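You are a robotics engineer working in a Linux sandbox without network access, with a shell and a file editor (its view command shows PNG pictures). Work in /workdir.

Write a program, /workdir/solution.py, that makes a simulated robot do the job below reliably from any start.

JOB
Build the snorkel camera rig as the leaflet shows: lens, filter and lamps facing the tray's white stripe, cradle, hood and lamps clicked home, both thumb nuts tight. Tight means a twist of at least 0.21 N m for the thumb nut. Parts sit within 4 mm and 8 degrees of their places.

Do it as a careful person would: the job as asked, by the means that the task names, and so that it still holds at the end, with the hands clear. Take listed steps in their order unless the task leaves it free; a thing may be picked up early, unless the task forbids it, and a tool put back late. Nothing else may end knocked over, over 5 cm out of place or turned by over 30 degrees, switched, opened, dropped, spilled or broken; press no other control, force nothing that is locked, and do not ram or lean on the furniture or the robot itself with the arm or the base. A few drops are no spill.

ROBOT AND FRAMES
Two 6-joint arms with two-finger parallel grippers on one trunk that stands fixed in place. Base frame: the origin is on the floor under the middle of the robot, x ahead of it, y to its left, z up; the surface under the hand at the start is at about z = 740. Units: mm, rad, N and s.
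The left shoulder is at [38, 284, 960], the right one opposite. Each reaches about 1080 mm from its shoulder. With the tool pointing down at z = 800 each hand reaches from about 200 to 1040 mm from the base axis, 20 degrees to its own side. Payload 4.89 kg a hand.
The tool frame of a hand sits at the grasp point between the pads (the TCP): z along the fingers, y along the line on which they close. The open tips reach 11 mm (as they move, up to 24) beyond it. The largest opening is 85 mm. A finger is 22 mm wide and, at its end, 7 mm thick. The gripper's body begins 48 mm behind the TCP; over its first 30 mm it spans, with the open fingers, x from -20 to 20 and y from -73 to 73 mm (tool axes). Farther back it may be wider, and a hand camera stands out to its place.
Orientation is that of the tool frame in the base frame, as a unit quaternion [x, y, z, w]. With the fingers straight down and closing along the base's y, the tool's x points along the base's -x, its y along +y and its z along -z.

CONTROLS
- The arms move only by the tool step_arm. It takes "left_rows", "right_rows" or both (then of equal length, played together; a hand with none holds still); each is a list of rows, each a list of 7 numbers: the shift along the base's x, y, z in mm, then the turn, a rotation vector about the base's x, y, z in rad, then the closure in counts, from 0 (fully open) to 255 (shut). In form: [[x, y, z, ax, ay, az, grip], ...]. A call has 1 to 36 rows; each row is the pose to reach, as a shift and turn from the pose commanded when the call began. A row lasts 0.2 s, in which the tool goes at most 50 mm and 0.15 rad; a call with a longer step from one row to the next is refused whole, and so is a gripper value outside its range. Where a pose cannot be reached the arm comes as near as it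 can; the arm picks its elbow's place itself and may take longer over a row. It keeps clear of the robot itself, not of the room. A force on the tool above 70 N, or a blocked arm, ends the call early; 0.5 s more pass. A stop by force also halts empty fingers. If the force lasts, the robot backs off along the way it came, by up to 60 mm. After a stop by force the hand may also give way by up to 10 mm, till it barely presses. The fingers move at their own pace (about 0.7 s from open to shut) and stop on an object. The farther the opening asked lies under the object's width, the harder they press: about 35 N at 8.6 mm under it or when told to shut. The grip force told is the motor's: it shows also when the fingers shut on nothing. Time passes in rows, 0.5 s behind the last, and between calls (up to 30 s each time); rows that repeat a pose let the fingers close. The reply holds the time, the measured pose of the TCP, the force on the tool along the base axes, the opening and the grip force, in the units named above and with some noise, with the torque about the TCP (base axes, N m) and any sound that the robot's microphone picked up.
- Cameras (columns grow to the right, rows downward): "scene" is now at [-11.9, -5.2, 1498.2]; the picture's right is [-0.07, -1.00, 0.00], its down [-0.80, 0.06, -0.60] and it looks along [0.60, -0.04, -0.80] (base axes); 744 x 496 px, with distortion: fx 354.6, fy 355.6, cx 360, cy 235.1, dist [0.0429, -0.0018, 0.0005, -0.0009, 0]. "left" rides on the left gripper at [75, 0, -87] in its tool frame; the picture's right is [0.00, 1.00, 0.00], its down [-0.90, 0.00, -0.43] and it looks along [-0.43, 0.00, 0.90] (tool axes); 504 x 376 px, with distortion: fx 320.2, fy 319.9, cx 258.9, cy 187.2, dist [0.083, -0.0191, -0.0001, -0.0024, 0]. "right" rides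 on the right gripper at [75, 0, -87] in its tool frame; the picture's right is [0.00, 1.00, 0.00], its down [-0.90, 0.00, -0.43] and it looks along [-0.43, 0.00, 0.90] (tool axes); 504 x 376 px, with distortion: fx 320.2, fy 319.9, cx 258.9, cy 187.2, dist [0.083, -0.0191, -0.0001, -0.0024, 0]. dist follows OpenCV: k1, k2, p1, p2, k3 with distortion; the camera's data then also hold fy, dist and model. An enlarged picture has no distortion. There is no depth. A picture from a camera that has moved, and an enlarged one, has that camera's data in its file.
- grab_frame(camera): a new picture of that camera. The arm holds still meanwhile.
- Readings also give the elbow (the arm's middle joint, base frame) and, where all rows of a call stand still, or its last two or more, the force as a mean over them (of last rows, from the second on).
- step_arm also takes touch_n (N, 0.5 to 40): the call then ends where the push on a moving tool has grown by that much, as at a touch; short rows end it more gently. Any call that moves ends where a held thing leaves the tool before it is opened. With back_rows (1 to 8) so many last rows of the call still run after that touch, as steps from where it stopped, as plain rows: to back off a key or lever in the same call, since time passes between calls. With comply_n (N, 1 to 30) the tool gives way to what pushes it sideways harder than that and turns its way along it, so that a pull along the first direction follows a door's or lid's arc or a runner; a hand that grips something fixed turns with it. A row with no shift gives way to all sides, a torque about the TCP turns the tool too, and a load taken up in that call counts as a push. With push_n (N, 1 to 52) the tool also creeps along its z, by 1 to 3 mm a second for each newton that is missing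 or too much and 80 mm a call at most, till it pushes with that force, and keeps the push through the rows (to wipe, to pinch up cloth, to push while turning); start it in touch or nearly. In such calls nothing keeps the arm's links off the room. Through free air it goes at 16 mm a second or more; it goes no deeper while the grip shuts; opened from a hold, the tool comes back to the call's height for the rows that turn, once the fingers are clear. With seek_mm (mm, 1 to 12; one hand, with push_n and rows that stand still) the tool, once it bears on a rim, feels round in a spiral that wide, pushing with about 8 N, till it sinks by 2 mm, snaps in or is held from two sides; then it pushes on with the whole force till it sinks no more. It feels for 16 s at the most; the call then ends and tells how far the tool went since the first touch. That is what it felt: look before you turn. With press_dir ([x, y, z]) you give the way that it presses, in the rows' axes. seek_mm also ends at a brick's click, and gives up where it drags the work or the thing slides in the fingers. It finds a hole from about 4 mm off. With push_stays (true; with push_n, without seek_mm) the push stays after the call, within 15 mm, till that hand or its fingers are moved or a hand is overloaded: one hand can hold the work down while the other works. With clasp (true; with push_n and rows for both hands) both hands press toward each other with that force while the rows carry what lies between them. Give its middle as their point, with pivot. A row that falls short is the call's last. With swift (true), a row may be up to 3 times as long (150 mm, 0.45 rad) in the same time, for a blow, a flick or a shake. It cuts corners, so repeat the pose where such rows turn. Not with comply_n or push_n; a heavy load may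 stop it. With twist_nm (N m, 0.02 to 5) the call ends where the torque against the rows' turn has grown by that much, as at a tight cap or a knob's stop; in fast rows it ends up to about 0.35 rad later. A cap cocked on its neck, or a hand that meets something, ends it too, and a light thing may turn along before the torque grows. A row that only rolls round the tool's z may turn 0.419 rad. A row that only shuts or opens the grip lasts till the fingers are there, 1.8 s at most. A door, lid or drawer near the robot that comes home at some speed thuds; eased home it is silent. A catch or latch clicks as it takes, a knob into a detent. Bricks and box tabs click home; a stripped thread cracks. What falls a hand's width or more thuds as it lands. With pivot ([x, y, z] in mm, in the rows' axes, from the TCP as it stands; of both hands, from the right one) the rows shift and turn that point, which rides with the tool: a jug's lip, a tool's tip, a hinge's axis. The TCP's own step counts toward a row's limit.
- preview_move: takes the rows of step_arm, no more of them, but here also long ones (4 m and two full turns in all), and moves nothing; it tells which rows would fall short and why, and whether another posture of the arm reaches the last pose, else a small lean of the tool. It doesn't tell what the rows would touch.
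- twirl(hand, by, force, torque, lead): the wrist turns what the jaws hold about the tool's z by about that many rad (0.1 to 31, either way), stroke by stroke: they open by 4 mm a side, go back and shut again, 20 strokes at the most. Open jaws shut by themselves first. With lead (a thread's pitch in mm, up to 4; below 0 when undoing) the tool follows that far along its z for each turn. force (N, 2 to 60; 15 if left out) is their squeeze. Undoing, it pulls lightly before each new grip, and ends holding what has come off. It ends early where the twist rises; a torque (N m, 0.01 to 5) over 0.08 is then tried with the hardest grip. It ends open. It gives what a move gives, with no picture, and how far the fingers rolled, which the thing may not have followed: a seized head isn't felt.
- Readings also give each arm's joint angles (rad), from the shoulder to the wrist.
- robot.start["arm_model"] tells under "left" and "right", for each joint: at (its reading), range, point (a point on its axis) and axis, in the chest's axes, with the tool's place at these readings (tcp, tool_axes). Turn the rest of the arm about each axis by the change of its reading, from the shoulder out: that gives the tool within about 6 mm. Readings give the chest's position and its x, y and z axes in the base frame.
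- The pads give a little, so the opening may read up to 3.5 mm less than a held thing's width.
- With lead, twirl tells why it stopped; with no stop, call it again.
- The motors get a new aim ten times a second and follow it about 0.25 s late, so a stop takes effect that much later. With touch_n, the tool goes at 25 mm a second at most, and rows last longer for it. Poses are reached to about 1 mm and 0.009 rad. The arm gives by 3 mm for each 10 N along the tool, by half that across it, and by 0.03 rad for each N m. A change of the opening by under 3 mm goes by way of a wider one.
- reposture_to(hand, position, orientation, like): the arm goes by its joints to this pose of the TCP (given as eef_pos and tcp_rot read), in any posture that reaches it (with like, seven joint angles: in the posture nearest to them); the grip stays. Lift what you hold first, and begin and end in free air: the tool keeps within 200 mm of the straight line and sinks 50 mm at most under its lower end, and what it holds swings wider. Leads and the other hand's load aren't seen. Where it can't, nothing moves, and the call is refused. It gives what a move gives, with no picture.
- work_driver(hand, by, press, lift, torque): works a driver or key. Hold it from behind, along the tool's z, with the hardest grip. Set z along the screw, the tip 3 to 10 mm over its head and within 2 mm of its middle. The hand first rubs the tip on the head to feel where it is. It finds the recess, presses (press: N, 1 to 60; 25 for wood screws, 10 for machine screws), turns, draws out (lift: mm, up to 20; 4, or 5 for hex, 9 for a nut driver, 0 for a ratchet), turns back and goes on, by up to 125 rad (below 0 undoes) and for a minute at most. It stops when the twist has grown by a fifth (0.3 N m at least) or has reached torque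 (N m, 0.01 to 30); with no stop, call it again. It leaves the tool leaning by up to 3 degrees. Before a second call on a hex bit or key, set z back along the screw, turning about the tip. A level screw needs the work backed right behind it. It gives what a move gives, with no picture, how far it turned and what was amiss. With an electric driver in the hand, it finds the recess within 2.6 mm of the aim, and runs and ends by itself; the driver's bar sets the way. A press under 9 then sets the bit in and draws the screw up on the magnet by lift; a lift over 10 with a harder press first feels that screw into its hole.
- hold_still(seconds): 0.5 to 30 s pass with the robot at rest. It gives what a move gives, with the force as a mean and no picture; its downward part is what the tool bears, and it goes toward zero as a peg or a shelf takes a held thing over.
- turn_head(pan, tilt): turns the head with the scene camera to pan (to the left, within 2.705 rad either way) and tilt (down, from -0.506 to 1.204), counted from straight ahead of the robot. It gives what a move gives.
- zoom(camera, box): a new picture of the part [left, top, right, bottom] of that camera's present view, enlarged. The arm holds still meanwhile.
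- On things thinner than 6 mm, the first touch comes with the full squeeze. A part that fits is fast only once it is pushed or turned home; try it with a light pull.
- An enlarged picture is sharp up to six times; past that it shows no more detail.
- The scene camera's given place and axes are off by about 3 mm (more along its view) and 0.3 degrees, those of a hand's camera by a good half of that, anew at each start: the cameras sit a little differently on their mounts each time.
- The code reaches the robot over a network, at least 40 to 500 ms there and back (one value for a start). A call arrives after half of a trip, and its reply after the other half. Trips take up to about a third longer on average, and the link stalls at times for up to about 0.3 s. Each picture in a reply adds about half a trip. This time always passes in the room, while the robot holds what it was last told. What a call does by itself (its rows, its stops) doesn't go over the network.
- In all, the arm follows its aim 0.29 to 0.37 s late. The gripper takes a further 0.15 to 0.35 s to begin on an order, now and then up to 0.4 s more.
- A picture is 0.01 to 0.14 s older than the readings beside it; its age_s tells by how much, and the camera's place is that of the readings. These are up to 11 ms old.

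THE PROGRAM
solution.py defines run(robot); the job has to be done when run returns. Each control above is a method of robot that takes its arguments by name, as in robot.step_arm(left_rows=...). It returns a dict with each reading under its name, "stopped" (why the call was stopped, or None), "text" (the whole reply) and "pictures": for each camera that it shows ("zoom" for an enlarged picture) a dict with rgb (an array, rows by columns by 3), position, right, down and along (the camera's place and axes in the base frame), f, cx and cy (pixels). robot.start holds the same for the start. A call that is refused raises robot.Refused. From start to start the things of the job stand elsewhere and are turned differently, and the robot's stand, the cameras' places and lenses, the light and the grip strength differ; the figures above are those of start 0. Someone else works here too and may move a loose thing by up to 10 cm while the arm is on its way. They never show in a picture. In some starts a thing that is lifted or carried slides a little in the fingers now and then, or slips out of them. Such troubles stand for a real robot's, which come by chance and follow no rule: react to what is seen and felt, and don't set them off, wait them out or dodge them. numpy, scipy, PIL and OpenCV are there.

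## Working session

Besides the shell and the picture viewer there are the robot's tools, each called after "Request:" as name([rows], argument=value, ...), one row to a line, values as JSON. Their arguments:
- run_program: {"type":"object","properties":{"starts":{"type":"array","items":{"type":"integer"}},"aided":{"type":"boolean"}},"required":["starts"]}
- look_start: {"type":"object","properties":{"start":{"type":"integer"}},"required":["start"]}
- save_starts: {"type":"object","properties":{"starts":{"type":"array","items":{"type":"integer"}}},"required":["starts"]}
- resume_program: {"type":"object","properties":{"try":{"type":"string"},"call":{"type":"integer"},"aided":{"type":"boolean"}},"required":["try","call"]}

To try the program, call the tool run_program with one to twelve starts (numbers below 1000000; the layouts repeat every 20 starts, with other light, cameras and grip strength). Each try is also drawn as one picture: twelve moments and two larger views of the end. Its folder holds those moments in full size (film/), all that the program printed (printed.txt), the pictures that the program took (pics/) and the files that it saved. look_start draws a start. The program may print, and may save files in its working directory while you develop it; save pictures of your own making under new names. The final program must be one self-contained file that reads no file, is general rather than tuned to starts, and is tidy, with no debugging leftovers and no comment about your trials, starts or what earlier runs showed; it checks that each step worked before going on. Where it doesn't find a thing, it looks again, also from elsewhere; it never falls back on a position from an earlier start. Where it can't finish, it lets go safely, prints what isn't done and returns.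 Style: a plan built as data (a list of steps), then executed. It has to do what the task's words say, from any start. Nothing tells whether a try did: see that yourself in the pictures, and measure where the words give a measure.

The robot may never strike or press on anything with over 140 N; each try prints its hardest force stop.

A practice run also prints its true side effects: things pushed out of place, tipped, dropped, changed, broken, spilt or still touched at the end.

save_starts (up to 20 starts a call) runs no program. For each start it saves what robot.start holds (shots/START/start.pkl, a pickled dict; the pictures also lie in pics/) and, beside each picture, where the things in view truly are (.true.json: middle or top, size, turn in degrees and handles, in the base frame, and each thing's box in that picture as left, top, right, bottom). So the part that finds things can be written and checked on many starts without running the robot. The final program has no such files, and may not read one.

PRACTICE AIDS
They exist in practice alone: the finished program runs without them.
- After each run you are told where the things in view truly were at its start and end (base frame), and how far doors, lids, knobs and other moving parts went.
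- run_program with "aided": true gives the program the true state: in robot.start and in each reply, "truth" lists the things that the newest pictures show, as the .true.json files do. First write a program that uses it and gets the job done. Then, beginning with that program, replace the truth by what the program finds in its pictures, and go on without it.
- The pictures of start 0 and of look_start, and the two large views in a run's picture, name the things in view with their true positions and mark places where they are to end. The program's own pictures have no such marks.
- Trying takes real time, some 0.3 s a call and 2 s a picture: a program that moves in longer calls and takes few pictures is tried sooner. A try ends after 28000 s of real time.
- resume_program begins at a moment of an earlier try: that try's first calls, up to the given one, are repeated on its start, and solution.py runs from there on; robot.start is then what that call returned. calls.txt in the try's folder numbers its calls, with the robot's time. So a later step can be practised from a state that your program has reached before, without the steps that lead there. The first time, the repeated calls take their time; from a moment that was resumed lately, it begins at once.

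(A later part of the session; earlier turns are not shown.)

```bash
cd /workdir; cat src/75_build.py src/80_plan.py
```

```text
# ----------------------------------------------------------------------------
# Building
# ----------------------------------------------------------------------------

OVER_RIM = 28.0     # how far over its first rim a part is brought before it is lined up
BY_RELAY = 25.0     # the effort that is counted for setting a part down on the way
TIGHT = 0.3         # N m


@dataclass(frozen=True)
class Step:
    kind: str
    seats: tuple    # in the tray's frame; every part faces the same way as the tray
    rims: tuple     # heights at which the part may catch on its way down
    finish: str     # "rest", "slide", "click" or "screw"
    holder: str = ""        # the mounted part that has the seat, if it has play on the tray
    wiggle: float = 0.0     # the turn to and fro that helps a long part's far end over a rim

    def rise(self, seat):
        return self.rims[0] - seat[2] + OVER_RIM


class Builder(Handler):
    """Carries out the steps of a plan."""

    # The ways to finish: each tells whether the held part, lowered towards this pose, is home.

    def rest(self, hand, place):
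        if 2 < hand.held.place[2, 3] - place[2, 3] < 7:
            hand.press(8)
        return abs(hand.held.place[2, 3] - place[2, 3]) < 3.2

    def slide(self, hand, place):
        """A ring that is well down its post goes the rest of the way by itself."""
        return self.rest(hand, place) or hand.held.place[2, 3] < place[2, 3] + 20

    def click(self, hand, place):
        for force in (10, 20):
            if "snap" not in self.link.heard and hand.held.place[2, 3] < place[2, 3] + 17:
                hand.press(force)
        return "snap" in self.link.heard or (self.rest(hand, place) and hand.tug())

    def screw(self, hand, place):
        nut = hand.held
        if nut.place[2, 3] > place[2, 3] + 12:
            return False
        if nut.place[2, 3] < place[2, 3] + 3.5:
            nut.put(nut.shape.turned(nut.place, np.pi * X), hand)
            raise Trouble("the nut slides over the thread this way up")
        hand.press(4)
        on_axis = shifted(place, (nut.place[2, 3] - place[2, 3]) * Z) @ hand.grasp.tool
        self.let_go(hand, nut.place, self.world.tray)
        hand.centre(on_axis, 0.4)
        for _ in range(7):
            stopped = self.link.call("twirl", hand=hand.side, by=22, force=15, torque=TIGHT, lead=1.0)["stopped"]
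            hand.opening = max(hand.width, hand.grasp.parting)
            if stopped and "torque" in stopped:
                return True
        raise Stuck("a nut does not get tight")

    def finish(self, hand, step, place, local):
        """Brings the held part home, lets go and sees that it is seated; False if it is still in the hand."""
        part, tray = hand.held, self.world.tray
        if not getattr(self, step.finish)(hand, place):
            hand.rise()
            return False
        if hand.held:
            self.let_go(hand, part.place, tray)
        part.local = local
        hand.rise(30)
        if not self.sight.is_seated(hand, part):
            part.put(part.place)
            part.upset = True
            part.question()
            raise Trouble(f"the {part.kind} doesn't show at its seat")
        self.attempts.clear()
        self.world.caution = 1.0
        return True

    def seat(self, hand, step, seat):
        """Carries the held part to its seat and mounts it there."""
        tray = self.world.tray
        holder = next((thing for thing in self.world.carried_by(tray) if thing.kind == step.holder), None)
        for _ in range(3):
            place, shown = self.bring(hand, [tray.place @ pose(seat)], step.rise(seat))
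            if not shown:
                raise Trouble(f"the {step.kind} doesn't show in the {hand.side} hand")
            local, seen = inverse(tray.place) @ place, self.sight.aim(hand, holder)
            if seen is not None:
                self.lower(hand, seen @ local, step.rims, step.wiggle)
                if self.finish(hand, step, seen @ local, local):
                    return
            self.sight.measure_tray(hand)
        raise Trouble(f"the {step.kind} does not go onto its seat")

    def seatings(self, part, step, seat):
        return self.reaches(part, self.world.tray.place @ pose(seat), step.rise(seat), True)

    def free_seats(self, step):
        taken = [part.local[:3, 3] for part in self.world.carried_by(self.world.tray) if part.kind == step.kind]
        return [seat for seat in step.seats if all(norm(seat - place) > 20 for place in taken)]

    def resume(self, part, step):
        """Takes hold of a part that lies on its seat, or nearly, and mounts it; tells whether it lay so."""
        local = inverse(self.world.tray.place) @ part.place
        turns = SAME.get(part.kind, (0, np.pi) if part.kind in SLOTS else (0,))
        for seat in self.free_seats(step):
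            off = local[:3, 3] - seat
            if norm(off[:2]) < 3.5 and off[2] < 12 and local[2, 2] > 0.99 and abs(wrap(heading(local) + turns)).min() < 0.14:
                choice = least(self.seatings(part, step, seat).values())
                if choice.hand:
                    self.pick(part, replace(choice, place=shifted(choice.place, max(off[2], 0) * Z)))
                    self.link.heard = ""
                    if not self.finish(choice.hand, step, choice.place, inverse(self.world.tray.place) @ choice.place):
                        self.seat(choice.hand, step, seat)
                    return True
        return False

    def choose(self, step):
        """Which part goes to which seat next, with the ways to pick it up and those to seat it."""
        parts, seats = self.world.loose(step.kind), self.free_seats(step)
        picks = {part: self.reaches(part, part.place) for part in parts}
        seatings = {seat: self.seatings(parts[0], step, seat) for seat in seats}
        efforts = {(part, seat): direct(picks[part], seatings[seat]).effort for part in parts for seat in seats}
        pairs = min((list(zip(order, seats)) for order in itertools.permutations(parts)),
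                    key=lambda pairs: sum(min(efforts[pair], BY_RELAY) for pair in pairs))
        part, seat = min(pairs, key=efforts.get)
        return part, seat, picks[part], seatings[seat]

    def work_free(self, part):
        """Moves a part that has no way to its seat as it lies; tells whether it could."""
        return not part.carrier and (self.salvage(part) or (self.world.caution <= 0 and self.shove(part)))

    def advance(self, step):
        """Mounts one part of this step or brings one nearer to that; tells whether there was a way."""
        for part in self.world.loose(step.kind):
            if part.leads or part.place is None:
                self.sight.find_part(part)
            if part.upset:
                return self.resume(part, step) or self.work_free(part)
            if part.kind not in SAME and not part.carrier and not part.studied:
                self.sight.study(part)
        part, seat, picks, seatings = self.choose(step)
        choice = direct(picks, seatings)
        if choice.effort > BY_RELAY:
            return self.relay(part, picks, seatings) if picks else self.work_free(part)
        self.pick(part, choice)
        self.seat(choice.hand, step, seat)
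        return True

    def prepare(self):
        self.sight.calibrate(self.sight.survey())

    def free(self, hand):
        if hand.held:
            self.put_away(hand)
        hand.rise()

    def recover(self):
        """Gets the hands empty and clear, and finds everything anew."""
        for hand in self.hands:
            self.free(hand)
        self.sight.survey()
        self.sight.measure_tray(self.sight.nearer_hand(self.world.tray.place))

    def do(self, step):
        troubles = 0
        for _ in range(24):
            if not self.free_seats(step) or troubles > 5 or self.world.caution < -1:
                break
            try:
                for part in self.world.loose(step.kind) if troubles > 1 else []:
                    part.question()
                if troubles:
                    self.recover()
                if not self.advance(step):
                    self.world.caution -= 1
                troubles = 0
            except Trouble as trouble:
                print(f"{step.kind}: {trouble}")
                troubles += 1
        if self.free_seats(step):
            raise Stuck(f"found no way to mount the {step.kind}")

    def withdraw(self):
        for hand in self.hands:
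            with suppress(Trouble):
                self.free(hand)
            with suppress(Trouble):
                hand.park()
# ----------------------------------------------------------------------------
# The plan, in the leaflet's order
# ----------------------------------------------------------------------------

def on_posts(kind, height, finish="slide"):
    return Step(kind, tuple((x, 0, height) for x in both(POST_X)), tuple(rim for rim in POST_RIMS if rim > height), finish)


POST_RIMS = (POST_TOP, 136.0)   # the post's end, and the shoulder under its thread
PLAN = [
    Step("cradle", ((0, 0, DECK),), (18.6,), "click"),
    Step("camera", ((-6.5, 0, 24),), (38,), "rest"),
    Step("insert", ((32.3, 0, 24),), (38,), "rest"),
    Step("hood", ((0, 0, 24),), (66, 38), "click"),
    Step("filter", ((RAIL_X, -26.4, 29),), (72.7, 66), "rest", holder="hood"),
    on_posts("weight", DECK),
    on_posts("grip", 26),
    Step("bar", ((0, 0, 98),), POST_RIMS, "rest", wiggle=0.018),
    on_posts("float", 108),
    on_posts("nut", 136, "screw"),
    on_posts("lamp", 155, "click"),
]


def run(robot):
    builder, left = Builder(robot), list(PLAN)
    try:
        builder.prepare()
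        while left:
            builder.do(left[0])
            print("done:", left.pop(0).kind)
    except Exception as trouble:
        print(f"stopped: {trouble}. Not done: {', '.join(step.kind for step in left)}")
    finally:
        builder.withdraw()
```

```bash
cd /workdir; cat src/50_hand.py src/70_work.py
```

```text
# ----------------------------------------------------------------------------
# The hands
# ----------------------------------------------------------------------------

class Link:
    """The robot, with its newest readings."""

    def __init__(self, robot):
        self.robot, self.readings, self.heard = robot, dict(robot.start), ""

    def call(self, control, **arguments):
        try:
            reply = getattr(self.robot, control)(**arguments)
        except self.robot.Refused as refusal:
            raise Trouble(f"{control} was refused: {refusal}") from refusal
        self.readings.update(reply)
        self.heard += " " + str(reply.get("heard", ""))
        return reply

    def zoom(self, camera, low, high):
        """An enlarged picture of what the camera sees between these slopes (right and down over along)."""
        lens = self.robot.start["pictures"][camera]
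        box = (np.array([low, high]) * lens["f"] + (lens["cx"], lens["cy"])).clip(0, lens["rgb"].shape[1::-1])
        return self.call("zoom", camera=camera, box=[round(edge) for edge in box.flat])["pictures"]["zoom"]


class Hand:
    def __init__(self, link, world, side):
        self.link, self.world, self.side = link, world, side
        self.opening = 85.0         # as last asked
        self.grasp = None
        self.mount = np.eye(4)      # the camera's true pose in the frame of its told one
        self.offset = np.zeros(3)   # from this arm's idea of the base frame to the one that both share
        self.biases = []            # of the TCP's readings, against the camera's told places
        self.slack = np.zeros(3)    # from the TCP to its commanded place: the joints move in small jumps
        self.stops = 0              # how many readings that is the mean of

    @property
    def reading(self):
        readings = self.link.readings
        return pose(readings[self.side + "_eef_pos"], Rotation.from_quat(readings[self.side + "_tcp_rot"]).as_rotvec())

    @property
    def place(self):
        return shifted(self.reading, self.offset + (np.mean(self.biases[-8:], 0) if self.biases else 0))

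    @property
    def width(self):
        return self.link.readings[self.side + "_gripper_width"]

    @property
    def held(self):
        return next(iter(self.world.carried_by(self)), None)

    @property
    def bulk(self):
        """The opening and the load, as a Space takes them."""
        return (self.width, (self.held.shape, self.held.local)) if self.held else (max(self.width, self.opening), None)

    @property
    def space(self):
        return Space(self.side, self.world, self.held)

    def follow(self, poses, **options):
        """Takes the tool through these poses; tells whether something stopped it."""
        closure = int(np.clip(round(255 * (1 - self.opening / 85)), 0, 255))
        while poses:
            here = shifted(self.place, self.slack)
            count = 36 if all(norm(turn_between(here, T)) < 2.8 for T in poses[:36]) else 18
            now, poses = poses[:count], poses[count:]
            rows = [[*map(float, T[:3, 3] - here[:3, 3]), *map(float, turn_between(here, T)), closure] for T in now]
            stopped = self.link.call("step_arm", **{self.side + "_rows": rows}, **options)["stopped"]
            miss = (now[-1] - self.place)[:3, 3] * (1, 1, 0)
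            steady = norm(rows[-1][:3]) < 60 and norm(miss) < 2.5 and "seek_mm" not in options
            self.stops = min(self.stops + 1, 4) if steady else 0
            self.slack = miss * (1 - 1 / max(self.stops, 1))
            self.check_hold()
            if stopped:
                return "left the tool" not in stopped
        return False

    def check_hold(self):
        part = self.held
        if part and self.width < 0.6 * self.grasp.width:
            part.put(shifted(part.place, (self.world.level - part.place[2, 3]) * Z))
            part.lose()
            raise Trouble(f"the {part.kind} is no longer in the {self.side} hand")

    def move(self, goal, step=45.0, rest=0, **options):
        return self.follow(glide(self.side, self.place, goal, step) + [goal] * rest, **options)

    def go(self, goal, step=45.0):
        """A straight move through free air."""
        for _ in range(2):
            if self.move(goal, step, rest=1):
                break
            if norm(self.place[:3, 3] - goal[:3, 3]) < 6 and norm(turn_between(self.place, goal)) < 0.05:
                return
        raise Trouble(f"the {self.side} hand did not get to its goal")

    def travel(self, goal):
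        for corner in self.space.route(self.place, goal, *self.bulk):
            self.go(corner)

    def centre(self, goal, tolerance):
        """Repeats a small move until the TCP stands that near to the goal's vertical."""
        for _ in range(8):
            self.stops, self.slack = 0, np.zeros(3)
            self.follow([goal])
            if norm((self.place - goal)[:2, 3]) < tolerance:
                return

    def stay(self, rows=1, **options):
        return self.follow([shifted(self.place, self.slack)] * rows, **options)

    def grip(self, opening):
        self.opening = opening
        self.stay()

    def press(self, force, **options):
        """Pushes straight down; with seek_mm it feels round for the way in."""
        self.stay(3 if options else 10, push_n=force, press_dir=[0, 0, -1], **options)

    def tug(self):
        """Pulls up lightly; tells whether the held part is fast."""
        return self.move(shifted(self.place, 6 * Z), 0.8, touch_n=4)

    def rise(self, by=0.0):
        """Straight up, to where the hand may travel."""
        space, goal = self.space, shifted(self.place, by * Z)
        while ((space.height(goal, *self.bulk) < CRUISE or space.room(goal, *self.bulk) < CLEAR)
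               and Posture(self.side, shifted(goal, 10 * Z)).spare > 0):
            goal = shifted(goal, 10 * Z)
        if goal[2, 3] > self.place[2, 3]:
            self.go(goal, 25)

    def park(self):
        goal = tool_pose((400, 600 * SIDES[self.side], 1080), 0)
        if not np.allclose(self.place, goal, atol=np.array([0.1, 0.1, 0.1, 20])):
            self.travel(goal)

    def look(self, points=None):
        """A view from the hand's camera: all of it, or the part round these points."""
        low, high = np.array([-1.0, -1.0]), np.array([1.0, 1.0])
        if points is not None:
            local = apply(inverse(self.place @ LENS_MOUNT), points)
            slopes = (local[:, :2] / local[:, 2:].clip(1)).clip((-0.75, -0.57), (0.75, 0.57))
            half = max(*(np.ptp(slopes, axis=0) / 2 + 0.08) / (4, 3), 0.07) * np.array([4, 3])
            low, high = (slopes.min(0) + slopes.max(0)) / 2 + [-half, half]
        view = View(self.link.zoom(self.side, low, high), self.mount)
        self.biases.append((view.told @ inverse(LENS_MOUNT) - self.reading)[:3, 3])
        view.camera = shifted(view.camera, self.offset)
        view.fixtures = [(jaws(round(self.width)), self.place)]
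        return view
# ----------------------------------------------------------------------------
# Handling the parts
# ----------------------------------------------------------------------------

RUN_UP = 8.0    # how far behind a part the fingers come down to push it


@dataclass
class Choice:
    effort: float
    hand: Hand = None
    grasp: Grasp = None
    place: np.ndarray = None    # the part's pose, of those that are the same to it, that the grasp refers to


def least(choices):
    return min(choices, key=lambda choice: choice.effort, default=Choice(np.inf))


def direct(picks, puts):
    """The best of the picks whose hand and grasp also serve for putting the part down."""
    return least(replace(picks[key], effort=picks[key].effort + puts[key].effort) for key in picks if key in puts)


class Handler:
    """Picks parts up, carries them and sets them down."""

    def __init__(self, robot):
        self.link, self.world = Link(robot), World()
        self.hands = [Hand(self.link, self.world, side) for side in SIDES]
        self.sight = Sight(self.link, self.world, self.hands)
        self.attempts = Counter()   # how often each hand and grasp were used in vain

    def reaches(self, part, place, rise=0.0, seating=False):
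        """For each hand and grasp, the handiest way to work at the part when it has this pose."""
        choices = {}
        for hand in self.hands:
            space = Space(hand.side, self.world, part)
            for grasp in GRASPS[part.kind]:
                if grasp.seats or not seating:
                    openings = (grasp.parting, grasp.width) if seating else (grasp.opening,)
                    effort, turned = handiest(space, part.kind, [place], inverse(grasp.tool), rise, openings)
                    if effort < np.inf:
                        choices[hand, grasp] = Choice(effort + grasp.cost + max(self.attempts[hand, grasp] - 1, 0), hand, grasp, turned)
        return choices

    def approach(self, hand, part, goal):
        if hand.move(goal, 10, touch_n=7) and hand.place[2, 3] > goal[2, 3] + 3:
            raise Trouble(f"the fingers met something on their way down to the {part.kind}")

    def pick(self, part, choice):
        """Closes a hand on a part."""
        hand, grasp = choice.hand, choice.grasp
        self.attempts[hand, grasp] += 1
        load = (part.shape, inverse(grasp.tool))
        part.put(choice.place, part.carrier)
        space = Space(hand.side, self.world, part)
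        goal = part.place @ grasp.tool
        roomy = [opening for opening in grasp.opening + np.array([4, 10]) if opening <= 85 and space.room(goal, opening) > 3]
        hand.opening = max(roomy, default=grasp.opening)
        above = space.hover(goal, 0, grasp.opening, load)
        self.sight.make_way(hand)
        hand.travel(above)
        self.sight.locate_part(hand, part)
        goal = part.place @ grasp.tool
        if (norm(part.place[:3, 3] - choice.place[:3, 3]) > 20
                or Space(hand.side, self.world, part).effort(goal, 0, [grasp.opening], load) == np.inf):
            raise Trouble(f"the {part.kind} has moved")

        depth = part.shape.top(part.place) - self.world.level - space.height(goal, hand.opening)
        near = shifted(goal, (depth + 8) * way_out(goal))
        hand.go(shifted(near, (above[2, 3] - near[2, 3]) * Z))
        self.approach(hand, part, near)
        self.sight.confirm(hand, part.carrier or part)
        goal = part.place @ grasp.tool
        self.approach(hand, part, goal)
        hand.follow([goal])
        hand.grip(0)
        if not grasp.narrowest < hand.width < grasp.opening - 3:
            hand.grip(max(hand.width + 8, grasp.parting))
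            raise Trouble(f"the fingers did not close on the {part.kind}")
        # The pads centre the part between them and square it up.
        off = inverse(hand.place) @ goal
        part.put(hand.place @ pose(off[:3, 3] * (1, 0, 1), turn_between(np.eye(4), off) * Y) @ load[1], hand)
        hand.grasp = grasp

    def bring(self, hand, places, rise):
        """Carries the held part to a hover over the handiest of these poses; gives that pose, and whether the hold showed."""
        part = hand.held
        hand.rise()
        for _ in range(3):
            held, space = part.local, hand.space
            effort, place = handiest(space, part.kind, places, held, rise, [hand.grasp.parting])
            if effort == np.inf:
                raise Trouble(f"the {hand.side} hand can't put the {part.kind} there")
            hand.travel(space.hover(place @ inverse(held), rise, *hand.bulk))
            shown = self.sight.measure_hold(hand)
            if distance_moved(part.shape, held, part.local) < 5:
                break
        return place, shown

    def lower(self, hand, place, rims, wiggle=0.0):
        """Lowers the held part towards a pose until it bears on something other than a rim."""
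        part, goal, seat = hand.held, place @ inverse(hand.held.local), place[2, 3]
        rims = [self.world.level + rim for rim in rims]
        hand.go(shifted(goal, (hand.place[2, 3] - goal[2, 3]) * Z))
        ends = [rim + above for rim in rims for above in (7, 3)] + [seat - 4]
        self.link.heard, rubbed = "", np.inf
        while True:
            heights = [part.place[2, 3]]
            end = max([end for end in ends if end < heights[0] - 2.5], default=seat - 4)
            while heights[-1] > end:
                slow = any(-8 < heights[-1] - rim < 7 for rim in rims + [seat])
                heights.append(max(heights[-1] - (2 if slow else 5), end))
            turns = [sum(wiggle * np.sin(np.pi / 4 * np.clip(rim - height, 0, 8)) for rim in rims) for height in heights]
            poses = [shifted(goal, (height - seat) * Z) @ pose(turn=turn * Z) for height, turn in zip(heights, turns)]
            if not hand.follow(poses[1:], touch_n=5) and end > seat and part.place[2, 3] < heights[0] - 1:
                continue
            height = part.place[2, 3]
            caught = [rim for rim in rims if abs(rim - height) < 2.3]
            if "snap" in self.link.heard or height < seat + 1.5 or height > rubbed - 2:
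                return
            if caught:
                rims.remove(caught[0])
                hand.press(6, seek_mm=2.5)
                if not seat + 1.5 < part.place[2, 3] < caught[0] - 2.3:
                    return
            else:
                rubbed = height
            goal = shifted(goal, (part.place - place)[:3, 3] * (1, 1, 0))

    def let_go(self, hand, place, carrier=None):
        part = hand.held
        part.put(place, carrier)
        part.doubt, part.upset = 0 if carrier else Thing.doubt, not carrier and place[2, 2] < 0.99
        hand.grip(hand.grasp.parting)

    def set_down(self, hand, places, carrier=None):
        """Sets the held part down in one of these poses, on the table or in the stand."""
        place, _ = self.bring(hand, places, 0)
        self.lower(hand, place, [carrier.shape.high[2]] if carrier else [])
        self.let_go(hand, place, carrier)
        hand.rise(30)

    def put_away(self, hand):
        """Sets the held part down as near to upright as its hold allows."""
        part, stand = hand.held, self.world.stand
        hand.rise()
        if part.kind == "filter" and self.sight.face(hand, stand.place[:3, 3], 220, Posture(hand.side, hand.place).swing):
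            with suppress(Trouble):
                self.sight.locate(hand, stand)
        lowest = shifted(part.place, -hand.space.height(hand.place, *hand.bulk) * Z)
        as_it_is = [shifted(lowest, (spot - apply(lowest, part.shape.middle)) * (1, 1, 0)) for spot in self.world.free_spots(part, 9)]
        for places, carrier in [*self.world.rests(part), (as_it_is, None)]:
            if handiest(hand.space, part.kind, places, part.local, 0, [hand.grasp.parting])[0] < np.inf:
                self.set_down(hand, places, carrier)
                part.question()
                return
        raise Trouble(f"there is no place for the {part.kind}")

    def relay(self, part, picks, seatings):
        """Moves a part to where it can be picked up for its seat; tells whether there is such a place."""
        options, (places, carrier) = [], next(self.world.rests(part))
        for place in places:
            there = self.reaches(part, place)
            pick = direct(picks, there)
            options.append((pick.effort + direct(there, seatings).effort, pick, place))
        effort, pick, place = min(options, key=lambda option: option[0], default=(np.inf, None, None))
        if effort < np.inf:
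            self.pick(part, pick)
            self.set_down(pick.hand, [place], carrier)
        return effort < np.inf

    def makeshift_picks(self, part, place):
        """The ways to pick up a part that lies anyhow, the best first."""
        picks, grasps = [], makeshift_grasps(part.kind, place)
        for hand in self.hands:
            space = Space(hand.side, self.world, part)
            for grasp in grasps:
                effort = space.effort(place @ grasp.tool, 0, [grasp.opening], (part.shape, inverse(grasp.tool)))
                if effort < np.inf:
                    picks.append(Choice(effort + grasp.cost, hand, grasp, place))
        return sorted(picks, key=lambda pick: pick.effort)

    def salvage(self, part):
        """Picks a part up as it lies and sets it down in the open, as near to upright as can be; tells whether it could."""
        picks = self.makeshift_picks(part, part.place)
        spaces = {hand: Space(hand.side, self.world, part) for hand in self.hands}
        # After attempts in vain, chance has a say, so that the same one is not made over and over.
        chance = np.random.default_rng(self.attempts[part]).random(len(picks)) * self.attempts[part] / 2
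        for places, _ in self.world.rests(part):
            options = []
            for pick, luck in zip(picks, chance):
                grasp = pick.grasp
                effort, _ = handiest(spaces[pick.hand], part.kind, places, inverse(grasp.tool), 0, [grasp.parting, grasp.width])
                if effort < np.inf:
                    options.append(replace(pick, effort=pick.effort + effort + luck))
                if len(options) == 8:
                    break
            if options:
                self.attempts[part] += 1
                self.pick(part, least(options))
                self.put_away(least(options).hand)
                return True
        return False

    def pushers(self, part, way):
        """Poses of shut fingers just behind a part that is to be pushed this way, low enough not to tip it."""
        shape, place, fingers = part.shape, part.place, jaws(0)
        middle, bottom, top = apply(place, shape.middle), shape.bottom(place), shape.top(place)
        behind = ((middle - apply(place, shape.corners)) @ way).max()
        heights = [height for height in (2.5, 17, 21) if height < min(top - bottom - 4, behind + 3)]
        for height, turn, tilt in itertools.product(heights, ALL_ROUND[::6], (0, 0.35, -0.35, 0.65)):
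            T = tool_pose((0, 0, 0), np.arctan2(way[1], way[0]) + turn, tilt)
            T = shifted(T, middle - apply(T, fingertip(0) * Z))
            T = shifted(T, (bottom + height - fingers.bottom(T)) * Z)
            points = apply(T, fingers.points)
            ahead = (points - middle) @ way
            if ahead[points[:, 2] < top + 3].max() < ahead[points[:, 2] < bottom + behind + 12].max(initial=-np.inf) + 1:
                yield shifted(T, -(ahead[points[:, 2] < top + 3].max() + behind + RUN_UP) * way)

    def shove(self, part):
        """Pushes a part along one of its axes to where it can be picked up; tells whether it could."""
        shape, place, options = part.shape, part.place, []
        spaces = {hand: Space(hand.side, self.world, part) for hand in self.hands}
        gap = partial(spaces[self.hands[0]].gap, shape)
        for axis in np.vstack([place[:3, :3].T, -place[:3, :3].T]):
            way = unit(axis * (1, 1, 0))
            starts = [(spaces[hand].effort(T, 0, [0], None) + 3 * (1 + T[2, 2]), hand, T)
                      for T in (self.pushers(part, way) if abs(axis[2]) < 0.5 else []) for hand in self.hands]
            for distance in range(20, 201, 20):
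                there = shifted(place, distance * way)
                starts = [(effort, hand, T) for effort, hand, T in starts
                          if effort < np.inf and spaces[hand].room(shifted(T, (distance + RUN_UP) * way), 0) > 0.3]
                if not starts or gap(there) < min(gap(place), 3) - 1.5 or self.world.inland(apply(there, shape.corners)).min() < 10:
                    break
                there_effort = least(self.makeshift_picks(part, there)).effort + distance / 150
                options += [(effort + there_effort, hand, T, distance, way) for effort, hand, T in starts]
                if there_effort < 2.5:
                    break
        effort, hand, start, distance, way = min(options, key=lambda option: option[0], default=[np.inf] * 5)
        if effort < np.inf:
            part.question()
            self.sight.make_way(hand)
            hand.grip(0)
            hand.travel(hand.space.hover(start, 0, 0))
            self.approach(hand, part, start)
            hand.move(shifted(start, (distance + RUN_UP) * way), 5, touch_n=12)
            part.put(shifted(place, max((hand.place - start)[:3, 3] @ way - RUN_UP, 0) * way))
            part.question()
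            hand.go(shifted(hand.place, -RUN_UP * way))
            hand.rise()
        return effort < np.inf
```

```bash
cd /workdir; cat src/60_sight.py
```

```text
# ----------------------------------------------------------------------------
# Looking
# ----------------------------------------------------------------------------

LEVEL_MOVE = np.array([1, 1, 0, 0, 0, 0.02])
SLIDE = frame((0, 0, 0), Z, X, Y)   # the pads' plane, as the xy-plane of a frame in the tool
MOUNT_DOUBT = [2, 2, 2, 0.004, 0.004, 0.004]
POSTURE_DOUBT = [0.3, 0.3, 0.3, 0.0015, 0.0015, 0.0015]    # how far an arm stands off its readings


class Sight:
    def __init__(self, link, world, hands):
        self.link, self.world, self.hands = link, world, hands
        self.scene_mount = np.eye(4)
        self.table_colour = {}

    def colours(self, camera, view, others, wholly=True):
        """The view's colours, less the pixels of the robot and of these other things."""
        view.blockers = [(thing.shape, thing.place) for thing in others]
        uv = grid(*[np.linspace(0, n - 1, 40) for n in view.size])
        points = view.at_height(uv, self.world.level)
        bare = (self.world.inland(points) > 10) & ~view.blocked(points)
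        if bare.sum() > 150 or camera not in self.table_colour:
            self.table_colour[camera] = np.median(np.log(sample(view.rgb, uv[bare] if bare.any() else uv) + 12), 0)
        colours = Colours(view, self.table_colour[camera])
        for shape, T in view.fixtures + view.blockers:
            colours.cover(shape, T, wholly)
        return colours

    def over_table(self, view):
        """A mask of the pixels that have the table behind them."""
        pixels = grid(*[np.arange(n) for n in view.size])
        return (self.world.inland(view.at_height(pixels, self.world.level)) > -25).reshape(view.size).T

    def search(self, colours, thing, shape):
        """Where a thing stands, anywhere on the table in this view; None if it doesn't show."""
        if thing is self.world.leaflet:
            foot = colours.foot_of_print(self.world.level)
            facing = pose(foot, -np.pi / 2 * Z) @ pose(-shape.low[1] * Y)
            return best(colours.judge(shape, [trace(colours.view, shape, facing, 70, 0.5)]))
        turn = 0 if thing.kind in ROUND else np.pi
        judged = []
        for spot in colours.spots(shape, self.world.level + shape.middle[2], 4 if turn else 8):
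            T = pose((*spot[:2], self.world.level))
            if self.world.inland(T[None, :3, 3])[0] > -10:
                judged += colours.judge(shape, colours.guesses(shape, T, max(12, 0.6 * shape.radius), turn))
        return best(judged)

    def survey(self):
        """Finds all that stands on the table with the scene camera; gives its view."""
        world = self.world
        for hand in self.hands:
            hand.park()
        self.link.call("turn_head", pan=0.0, tilt=0.92)
        quarters = itertools.product([(-0.8, 0.02), (-0.02, 0.8)], [(-0.55, 0.0), (-0.04, 0.51)])
        view = View(stitch([self.link.zoom("scene", *zip(*quarter)) for quarter in quarters]), self.scene_mount)
        colours = self.colours("scene", view, [])
        for hand in self.hands:
            posture = Posture(hand.side, hand.place)
            colours.open[view.shadow(posture.shoulder + posture.limbs)] = 0
        rim = colours.rim_of_table()
        world.outline = ConvexHull(view.at_height(rim, world.level)[:, :2]).equations
        table = cv2.fillConvexPoly(np.zeros_like(colours.open), rim, 1)

        shapes = {thing: world.whole(thing) for thing in world.carried_by(None)}
        before = {thing: thing.place for thing in shapes}
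        for stayed in (True, False, False):
            for thing, shape in list(shapes.items()):
                if not stayed:
                    thing.put(self.search(colours, thing, shape))
                    thing.studied = thing.upset = False
                elif thing.place is not None and not thing.upset:
                    thing.put(best(colours.judge(shape, [thing.place])))
                if thing.place is not None:
                    colours.cover(shape, thing.place)
                    view.blockers.append((shapes.pop(thing), thing.place))
                    if thing.leads or thing.upset:
                        thing.question()
                if thing is world.leaflet and (thing.place is not None or not stayed):
                    colours.open &= table
        for thing, shape in shapes.items():
            thing.leads = (*colours.spots(shape, world.level + 15, 3), *thing.leads)
            thing.put(before[thing])
            thing.question()
        for thing in (world.leaflet, world.tray, world.stand):
            if thing in shapes:
                self.find_standing(thing)
        return view

    def sweep(self, thing):
        """Gives the colours of views of the hands' cameras, all over the table."""
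        targets = grid(np.arange(340, 1100, 230.0), np.arange(-690, 700, 230.0), [self.world.level])
        targets = targets[self.world.inland(targets) > -80]
        for target in sorted(targets, key=lambda target: (target[1] > 0, target[0], abs(target[1]))):
            hand = self.nearer_hand(pose(target))
            if self.face(hand, target, 460, Posture(hand.side, tool_pose(target, 0)).swing, -0.1):
                yield self.colours(hand.side, hand.look(), self.world.known(thing, *self.world.carried_by(thing)))

    def find_standing(self, thing):
        """Looks all over the table for the leaflet, the tray or the stand."""
        places = (self.search(colours, thing, self.world.whole(thing)) for colours in self.sweep(thing))
        thing.put(next((place for place in places if place is not None), thing.place))
        thing.leads = ()
        if thing.place is None:
            raise Trouble(f"no {thing.kind} is to be seen")

    def find_part(self, part):
        """Looks for a part that may lie anyhow: by its leads, then all over the table."""
        more = (spot for colours in self.sweep(part) for spot in colours.spots(part.shape, self.world.level + 15, 1))
        tried = []
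        for lead in itertools.chain(part.leads, more):
            if self.world.inland(lead[None])[0] > -100 and all(norm(lead - other) > 50 for other in tried):
                tried.append(lead)
                if self.inspect(part, lead):
                    part.leads = ()
                    return
        raise Trouble(f"no {part.kind} is to be seen")

    def inspect(self, part, target):
        """Looks for a part round the target, from three sides; tells whether it is there."""
        world, shape, hand = self.world, part.shape, self.nearer_hand(pose(target))
        hand.opening, swing = 85.0, Posture(hand.side, tool_pose(target, 0)).swing
        seen = [self.colours(hand.side, hand.look(), world.known(part), wholly=False) for turn in (-1.7, 0, 1.7)
                if self.face(hand, target, 230 + shape.radius, swing + turn, -0.05)]
        for colours in seen:
            colours.open &= self.over_table(colours.view)
        before = [] if part.place is None else [part.place]
        place = any_pose(seen, part.kind, world.level, before, Space(hand.side, world, part).gap) if len(seen) > 1 else None
        if place is None:
            return False
        either_way = place, shape.turned(place, np.pi * X)
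        if part.kind == "insert":
            place = max(either_way, key=partial(ink, [colours.view for colours in seen]))
        elif part.kind in REVERSIBLE:
            place = max(either_way, key=lambda T: T[:3, 2] @ sum([P[:3, 2] for P in before], 0.3 * Z))
        part.put(place)
        part.studied, part.upset = False, place[2, 2] < 0.9999 or abs(place[2, 3] - world.level) > 0.1
        for slot in world.slots(part):
            if distance_moved(shape, slot, place) < 9:
                part.put(slot, world.stand)
                part.upset = False
        return True

    def face(self, hand, target, distance, yaw, tilt=0.0):
        """Takes a hand's camera to where it faces the target; tells whether there is such a place."""
        goal = hand.space.vantage(target, distance, yaw, tilt, *hand.bulk)
        if goal is not None:
            with suppress(NoWay):
                self.make_way(hand)
                hand.travel(goal)
                return True
        return False

    def make_way(self, hand):
        for other in self.hands:
            if other is not hand:
                other.park()

    def locate(self, hand, thing, turn=0.2):
        """Finds a thing on the table in a new view of the hand's camera; gives that view."""
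        view, shape = hand.look(), self.world.whole(thing)
        colours = self.colours(hand.side, view, self.world.known(thing, *self.world.carried_by(thing)))
        turn = 0 if thing.kind in ROUND else turn
        place = best(colours.judge(shape, [thing.place]) + colours.judge(shape, colours.guesses(shape, thing.place, 20, turn)))
        if place is None:
            place, found = self.refit(view, thing, 4 * LEVEL_MOVE, (3, 2, 1.2, 0.7))
            if found < 0.55:
                place, thing.studied = self.search(colours, thing, shape), False
        if place is None:
            raise Trouble(f"the {thing.kind} is not where it was")
        thing.put(place)
        thing.put(self.refit(view, thing, 2 * LEVEL_MOVE, (1.6, 1.0, 0.6, 0.35))[0])
        return view

    def locate_part(self, hand, part):
        """The same for a part, which may be in the stand or lie anyhow."""
        if part.upset:
            self.confirm(hand, part, 8)
            return
        view = self.locate(hand, part.carrier or part)
        if part.carrier:
            view.blockers = [(thing.shape, thing.place) for thing in self.world.known(part)]
            part.put(settle([view], part.shape, part.place, LEVEL_MOVE / 2, (1.2, 0.7, 0.4))[0], part.carrier)

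    def confirm(self, hand, thing, tolerance=3):
        """Makes sure that a thing has stayed where it was found."""
        place, found = self.refit(hand.look(), thing, LEVEL_MOVE, (1.2, 0.7, 0.4))
        if found < 0.35 or distance_moved(thing.shape, place, thing.place) > tolerance:
            if thing.upset:
                thing.lose()
            raise Trouble(f"the {thing.kind} has moved")
        thing.put(place)

    def study(self, part):
        """Looks at a part's front or back, which tells for sure which way it faces."""
        hand = self.nearer_hand(part.place)
        swing = Posture(hand.side, tool_pose(part.place[:3, 3], 0)).swing
        yaw = swing + wrap(2 * (heading(part.place) + np.pi / 2 - swing)) / 2
        if self.face(hand, apply(part.place, part.shape.middle), 230, yaw, -0.3):
            self.locate(hand, part, np.pi)
        part.studied = True

    def nearer_hand(self, T):
        return min(self.hands, key=lambda hand: abs(T[1, 3] - 420 * SIDES[hand.side]))

    def gauge(self, hand):
        """Finds how a hand's camera sits, from its fingers and the tray seen from all round; gives the tray's pose."""
        tray, views = self.world.tray, []
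        for yaw, tilt, distance in ((-1.9, 0.1, 280), (0, -0.35, 330), (1.9, 0.1, 280)):
            swing = Posture(hand.side, tool_pose(tray.place[:3, 3], 0)).swing
            if self.face(hand, tray.place[:3, 3] + 50 * Z, distance, swing + yaw, tilt):
                views.append(self.locate(hand, tray, 0.1))
        fingers, pads = hand.look(), {side: pad(hand.width, side) for side in (-1, 1)}
        fingers.fixtures = []

        def unpack(x):
            return pose(x[:3], x[3:6]), tray.place @ pose(x[6:9], x[9] * Z)

        def sightings(x):
            mount, place = unpack(x)
            return ([(view, tray.shape, inverse(view.told @ mount @ pose(*error)) @ place)
                     for view, error in zip(views, x[11:].reshape(-1, 2, 3))]
                    + 3 * [(fingers, pads[side], inverse(LENS_MOUNT @ mount) @ pose(side * x[10] * Y)) for side in pads])

        x, found = fit(sightings, MOUNT_DOUBT + [3, 3, 2, 0.02, 0.15] + POSTURE_DOUBT * len(views), (3.5, 2.5, 1.6, 1, 0.6, 0.4, 0.3))
        if found < 0.35:
            raise Trouble(f"the views of the {hand.side} camera don't agree")
        hand.mount, place = unpack(x)
        return place

    def calibrate(self, scene):
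        """Brings the three cameras and both arms into one frame."""
        world, tray = self.world, self.world.tray
        first, places = tray.place, [self.gauge(hand) for hand in self.hands]
        place = np.mean(places, 0)
        place = pose(place[:3, 3], heading(place) * Z)
        for hand, seen in zip(self.hands, places):
            hand.offset = (place - seen)[:3, 3]
        error = (place - first)[:3, 3] * (norm((place - first)[:3, 3]) < 25 or Z)
        self.scene_mount = inverse(scene.told) @ shifted(scene.camera, error)
        for thing in world.carried_by(None):
            if thing.place is not None:
                thing.put(shifted(thing.place, error))
        tray.put(place)
        world.level, tray.doubt = place[2, 3], 0

    def refit(self, view, thing, sigma, spreads):
        """A known thing's pose as this view shows it, and the share of its edges found."""
        view.blockers = [(other.shape, other.place) for other in self.world.known(thing) if other.kind != "hood"]
        about = pose(apply(thing.place, thing.shape.middle)) if thing.upset else None
        return settle([view], thing.shape, thing.place, sigma, spreads, about)

    def measure_tray(self, hand):
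        """Finds the tray anew from above; gives the view."""
        tray = self.world.tray
        now = np.arctan2(*hand.place[1::-1, 1]) - np.pi / 2
        if not self.face(hand, tray.place[:3, 3] + 70 * Z, 310, now + wrap(2 * (heading(tray.place) + np.pi / 2 - now)) / 2):
            raise Trouble("the tray can't be looked at")
        view = hand.look()
        place, found = self.refit(view, tray, 3 * LEVEL_MOVE, (2.5, 1.6, 1.0, 0.6, 0.4))
        if found < 0.5:
            view = self.locate(hand, tray)
            place, found = self.refit(view, tray, LEVEL_MOVE, (1.0, 0.6, 0.4))
        tray.put(place)
        return view

    def aim(self, hand, holder):
        """The tray's pose as a hand sees it from over a seat, or that which the seat's holder implies; None if it has moved."""
        view, tray = hand.look(), self.world.tray
        place, found = self.refit(view, tray, (0.6, 0.6, 0.4, 0, 0, 0.003), (1.6, 1.0, 0.6, 0.4))
        if found < 0.3:
            return None
        if holder:
            seen, found = self.refit(view, holder, (0.7, 0.7, 0, 0, 0, 0.01), (1.2, 0.8, 0.5, 0.35))
            if found > 0.4:
                return seen @ inverse(holder.local)
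        return place

    def shows(self, view, part):
        place, found = self.refit(view, part, (1, 1, 1, 0, 0, 0.02), (1.6, 1.0, 0.6))
        return found > 0.3 and distance_moved(part.shape, place, part.place) < 4

    def is_seated(self, hand, part):
        """Whether a part shows at its place on the tray, from above or else from nearer by."""
        if self.shows(self.measure_tray(hand), part):
            return True
        for turn in (0, np.pi):
            yaw = heading(part.place) + np.pi / 2 + turn
            if self.face(hand, apply(part.place, part.shape.middle), 220, yaw, -0.1) and self.shows(hand.look(), part):
                return True
        return False

    def measure_hold(self, hand):
        """Finds how the held part sits between the fingers; tells whether it showed."""
        part = hand.held
        view = hand.look(apply(part.place, part.shape.corners))
        pads = hand.place @ SLIDE
        loose, firm = (5, 5, 0.7, 0.03, 0.03, 0.15), (0.4, 0.3, 0.2, 0.005, 0.005, 0.005)
        starts = [part.place] + self.colours(hand.side, view, []).guesses(part.shape, part.place, 18, 0.6, pads)
        slipped = [settle([view], part.shape, T, loose, (1.6, 0.9, 0.5, 0.3), pads) for T in starts]
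        stayed = settle([view], part.shape, part.place, firm, (0.9, 0.5, 0.3), pads)
        place, found = max([stayed] + slipped, key=lambda option: option[1] - min(0.03 * distance_moved(part.shape, option[0], part.place), 0.12))
        if found > 0.3:
            part.put(place, hand)
        return found > 0.3
```

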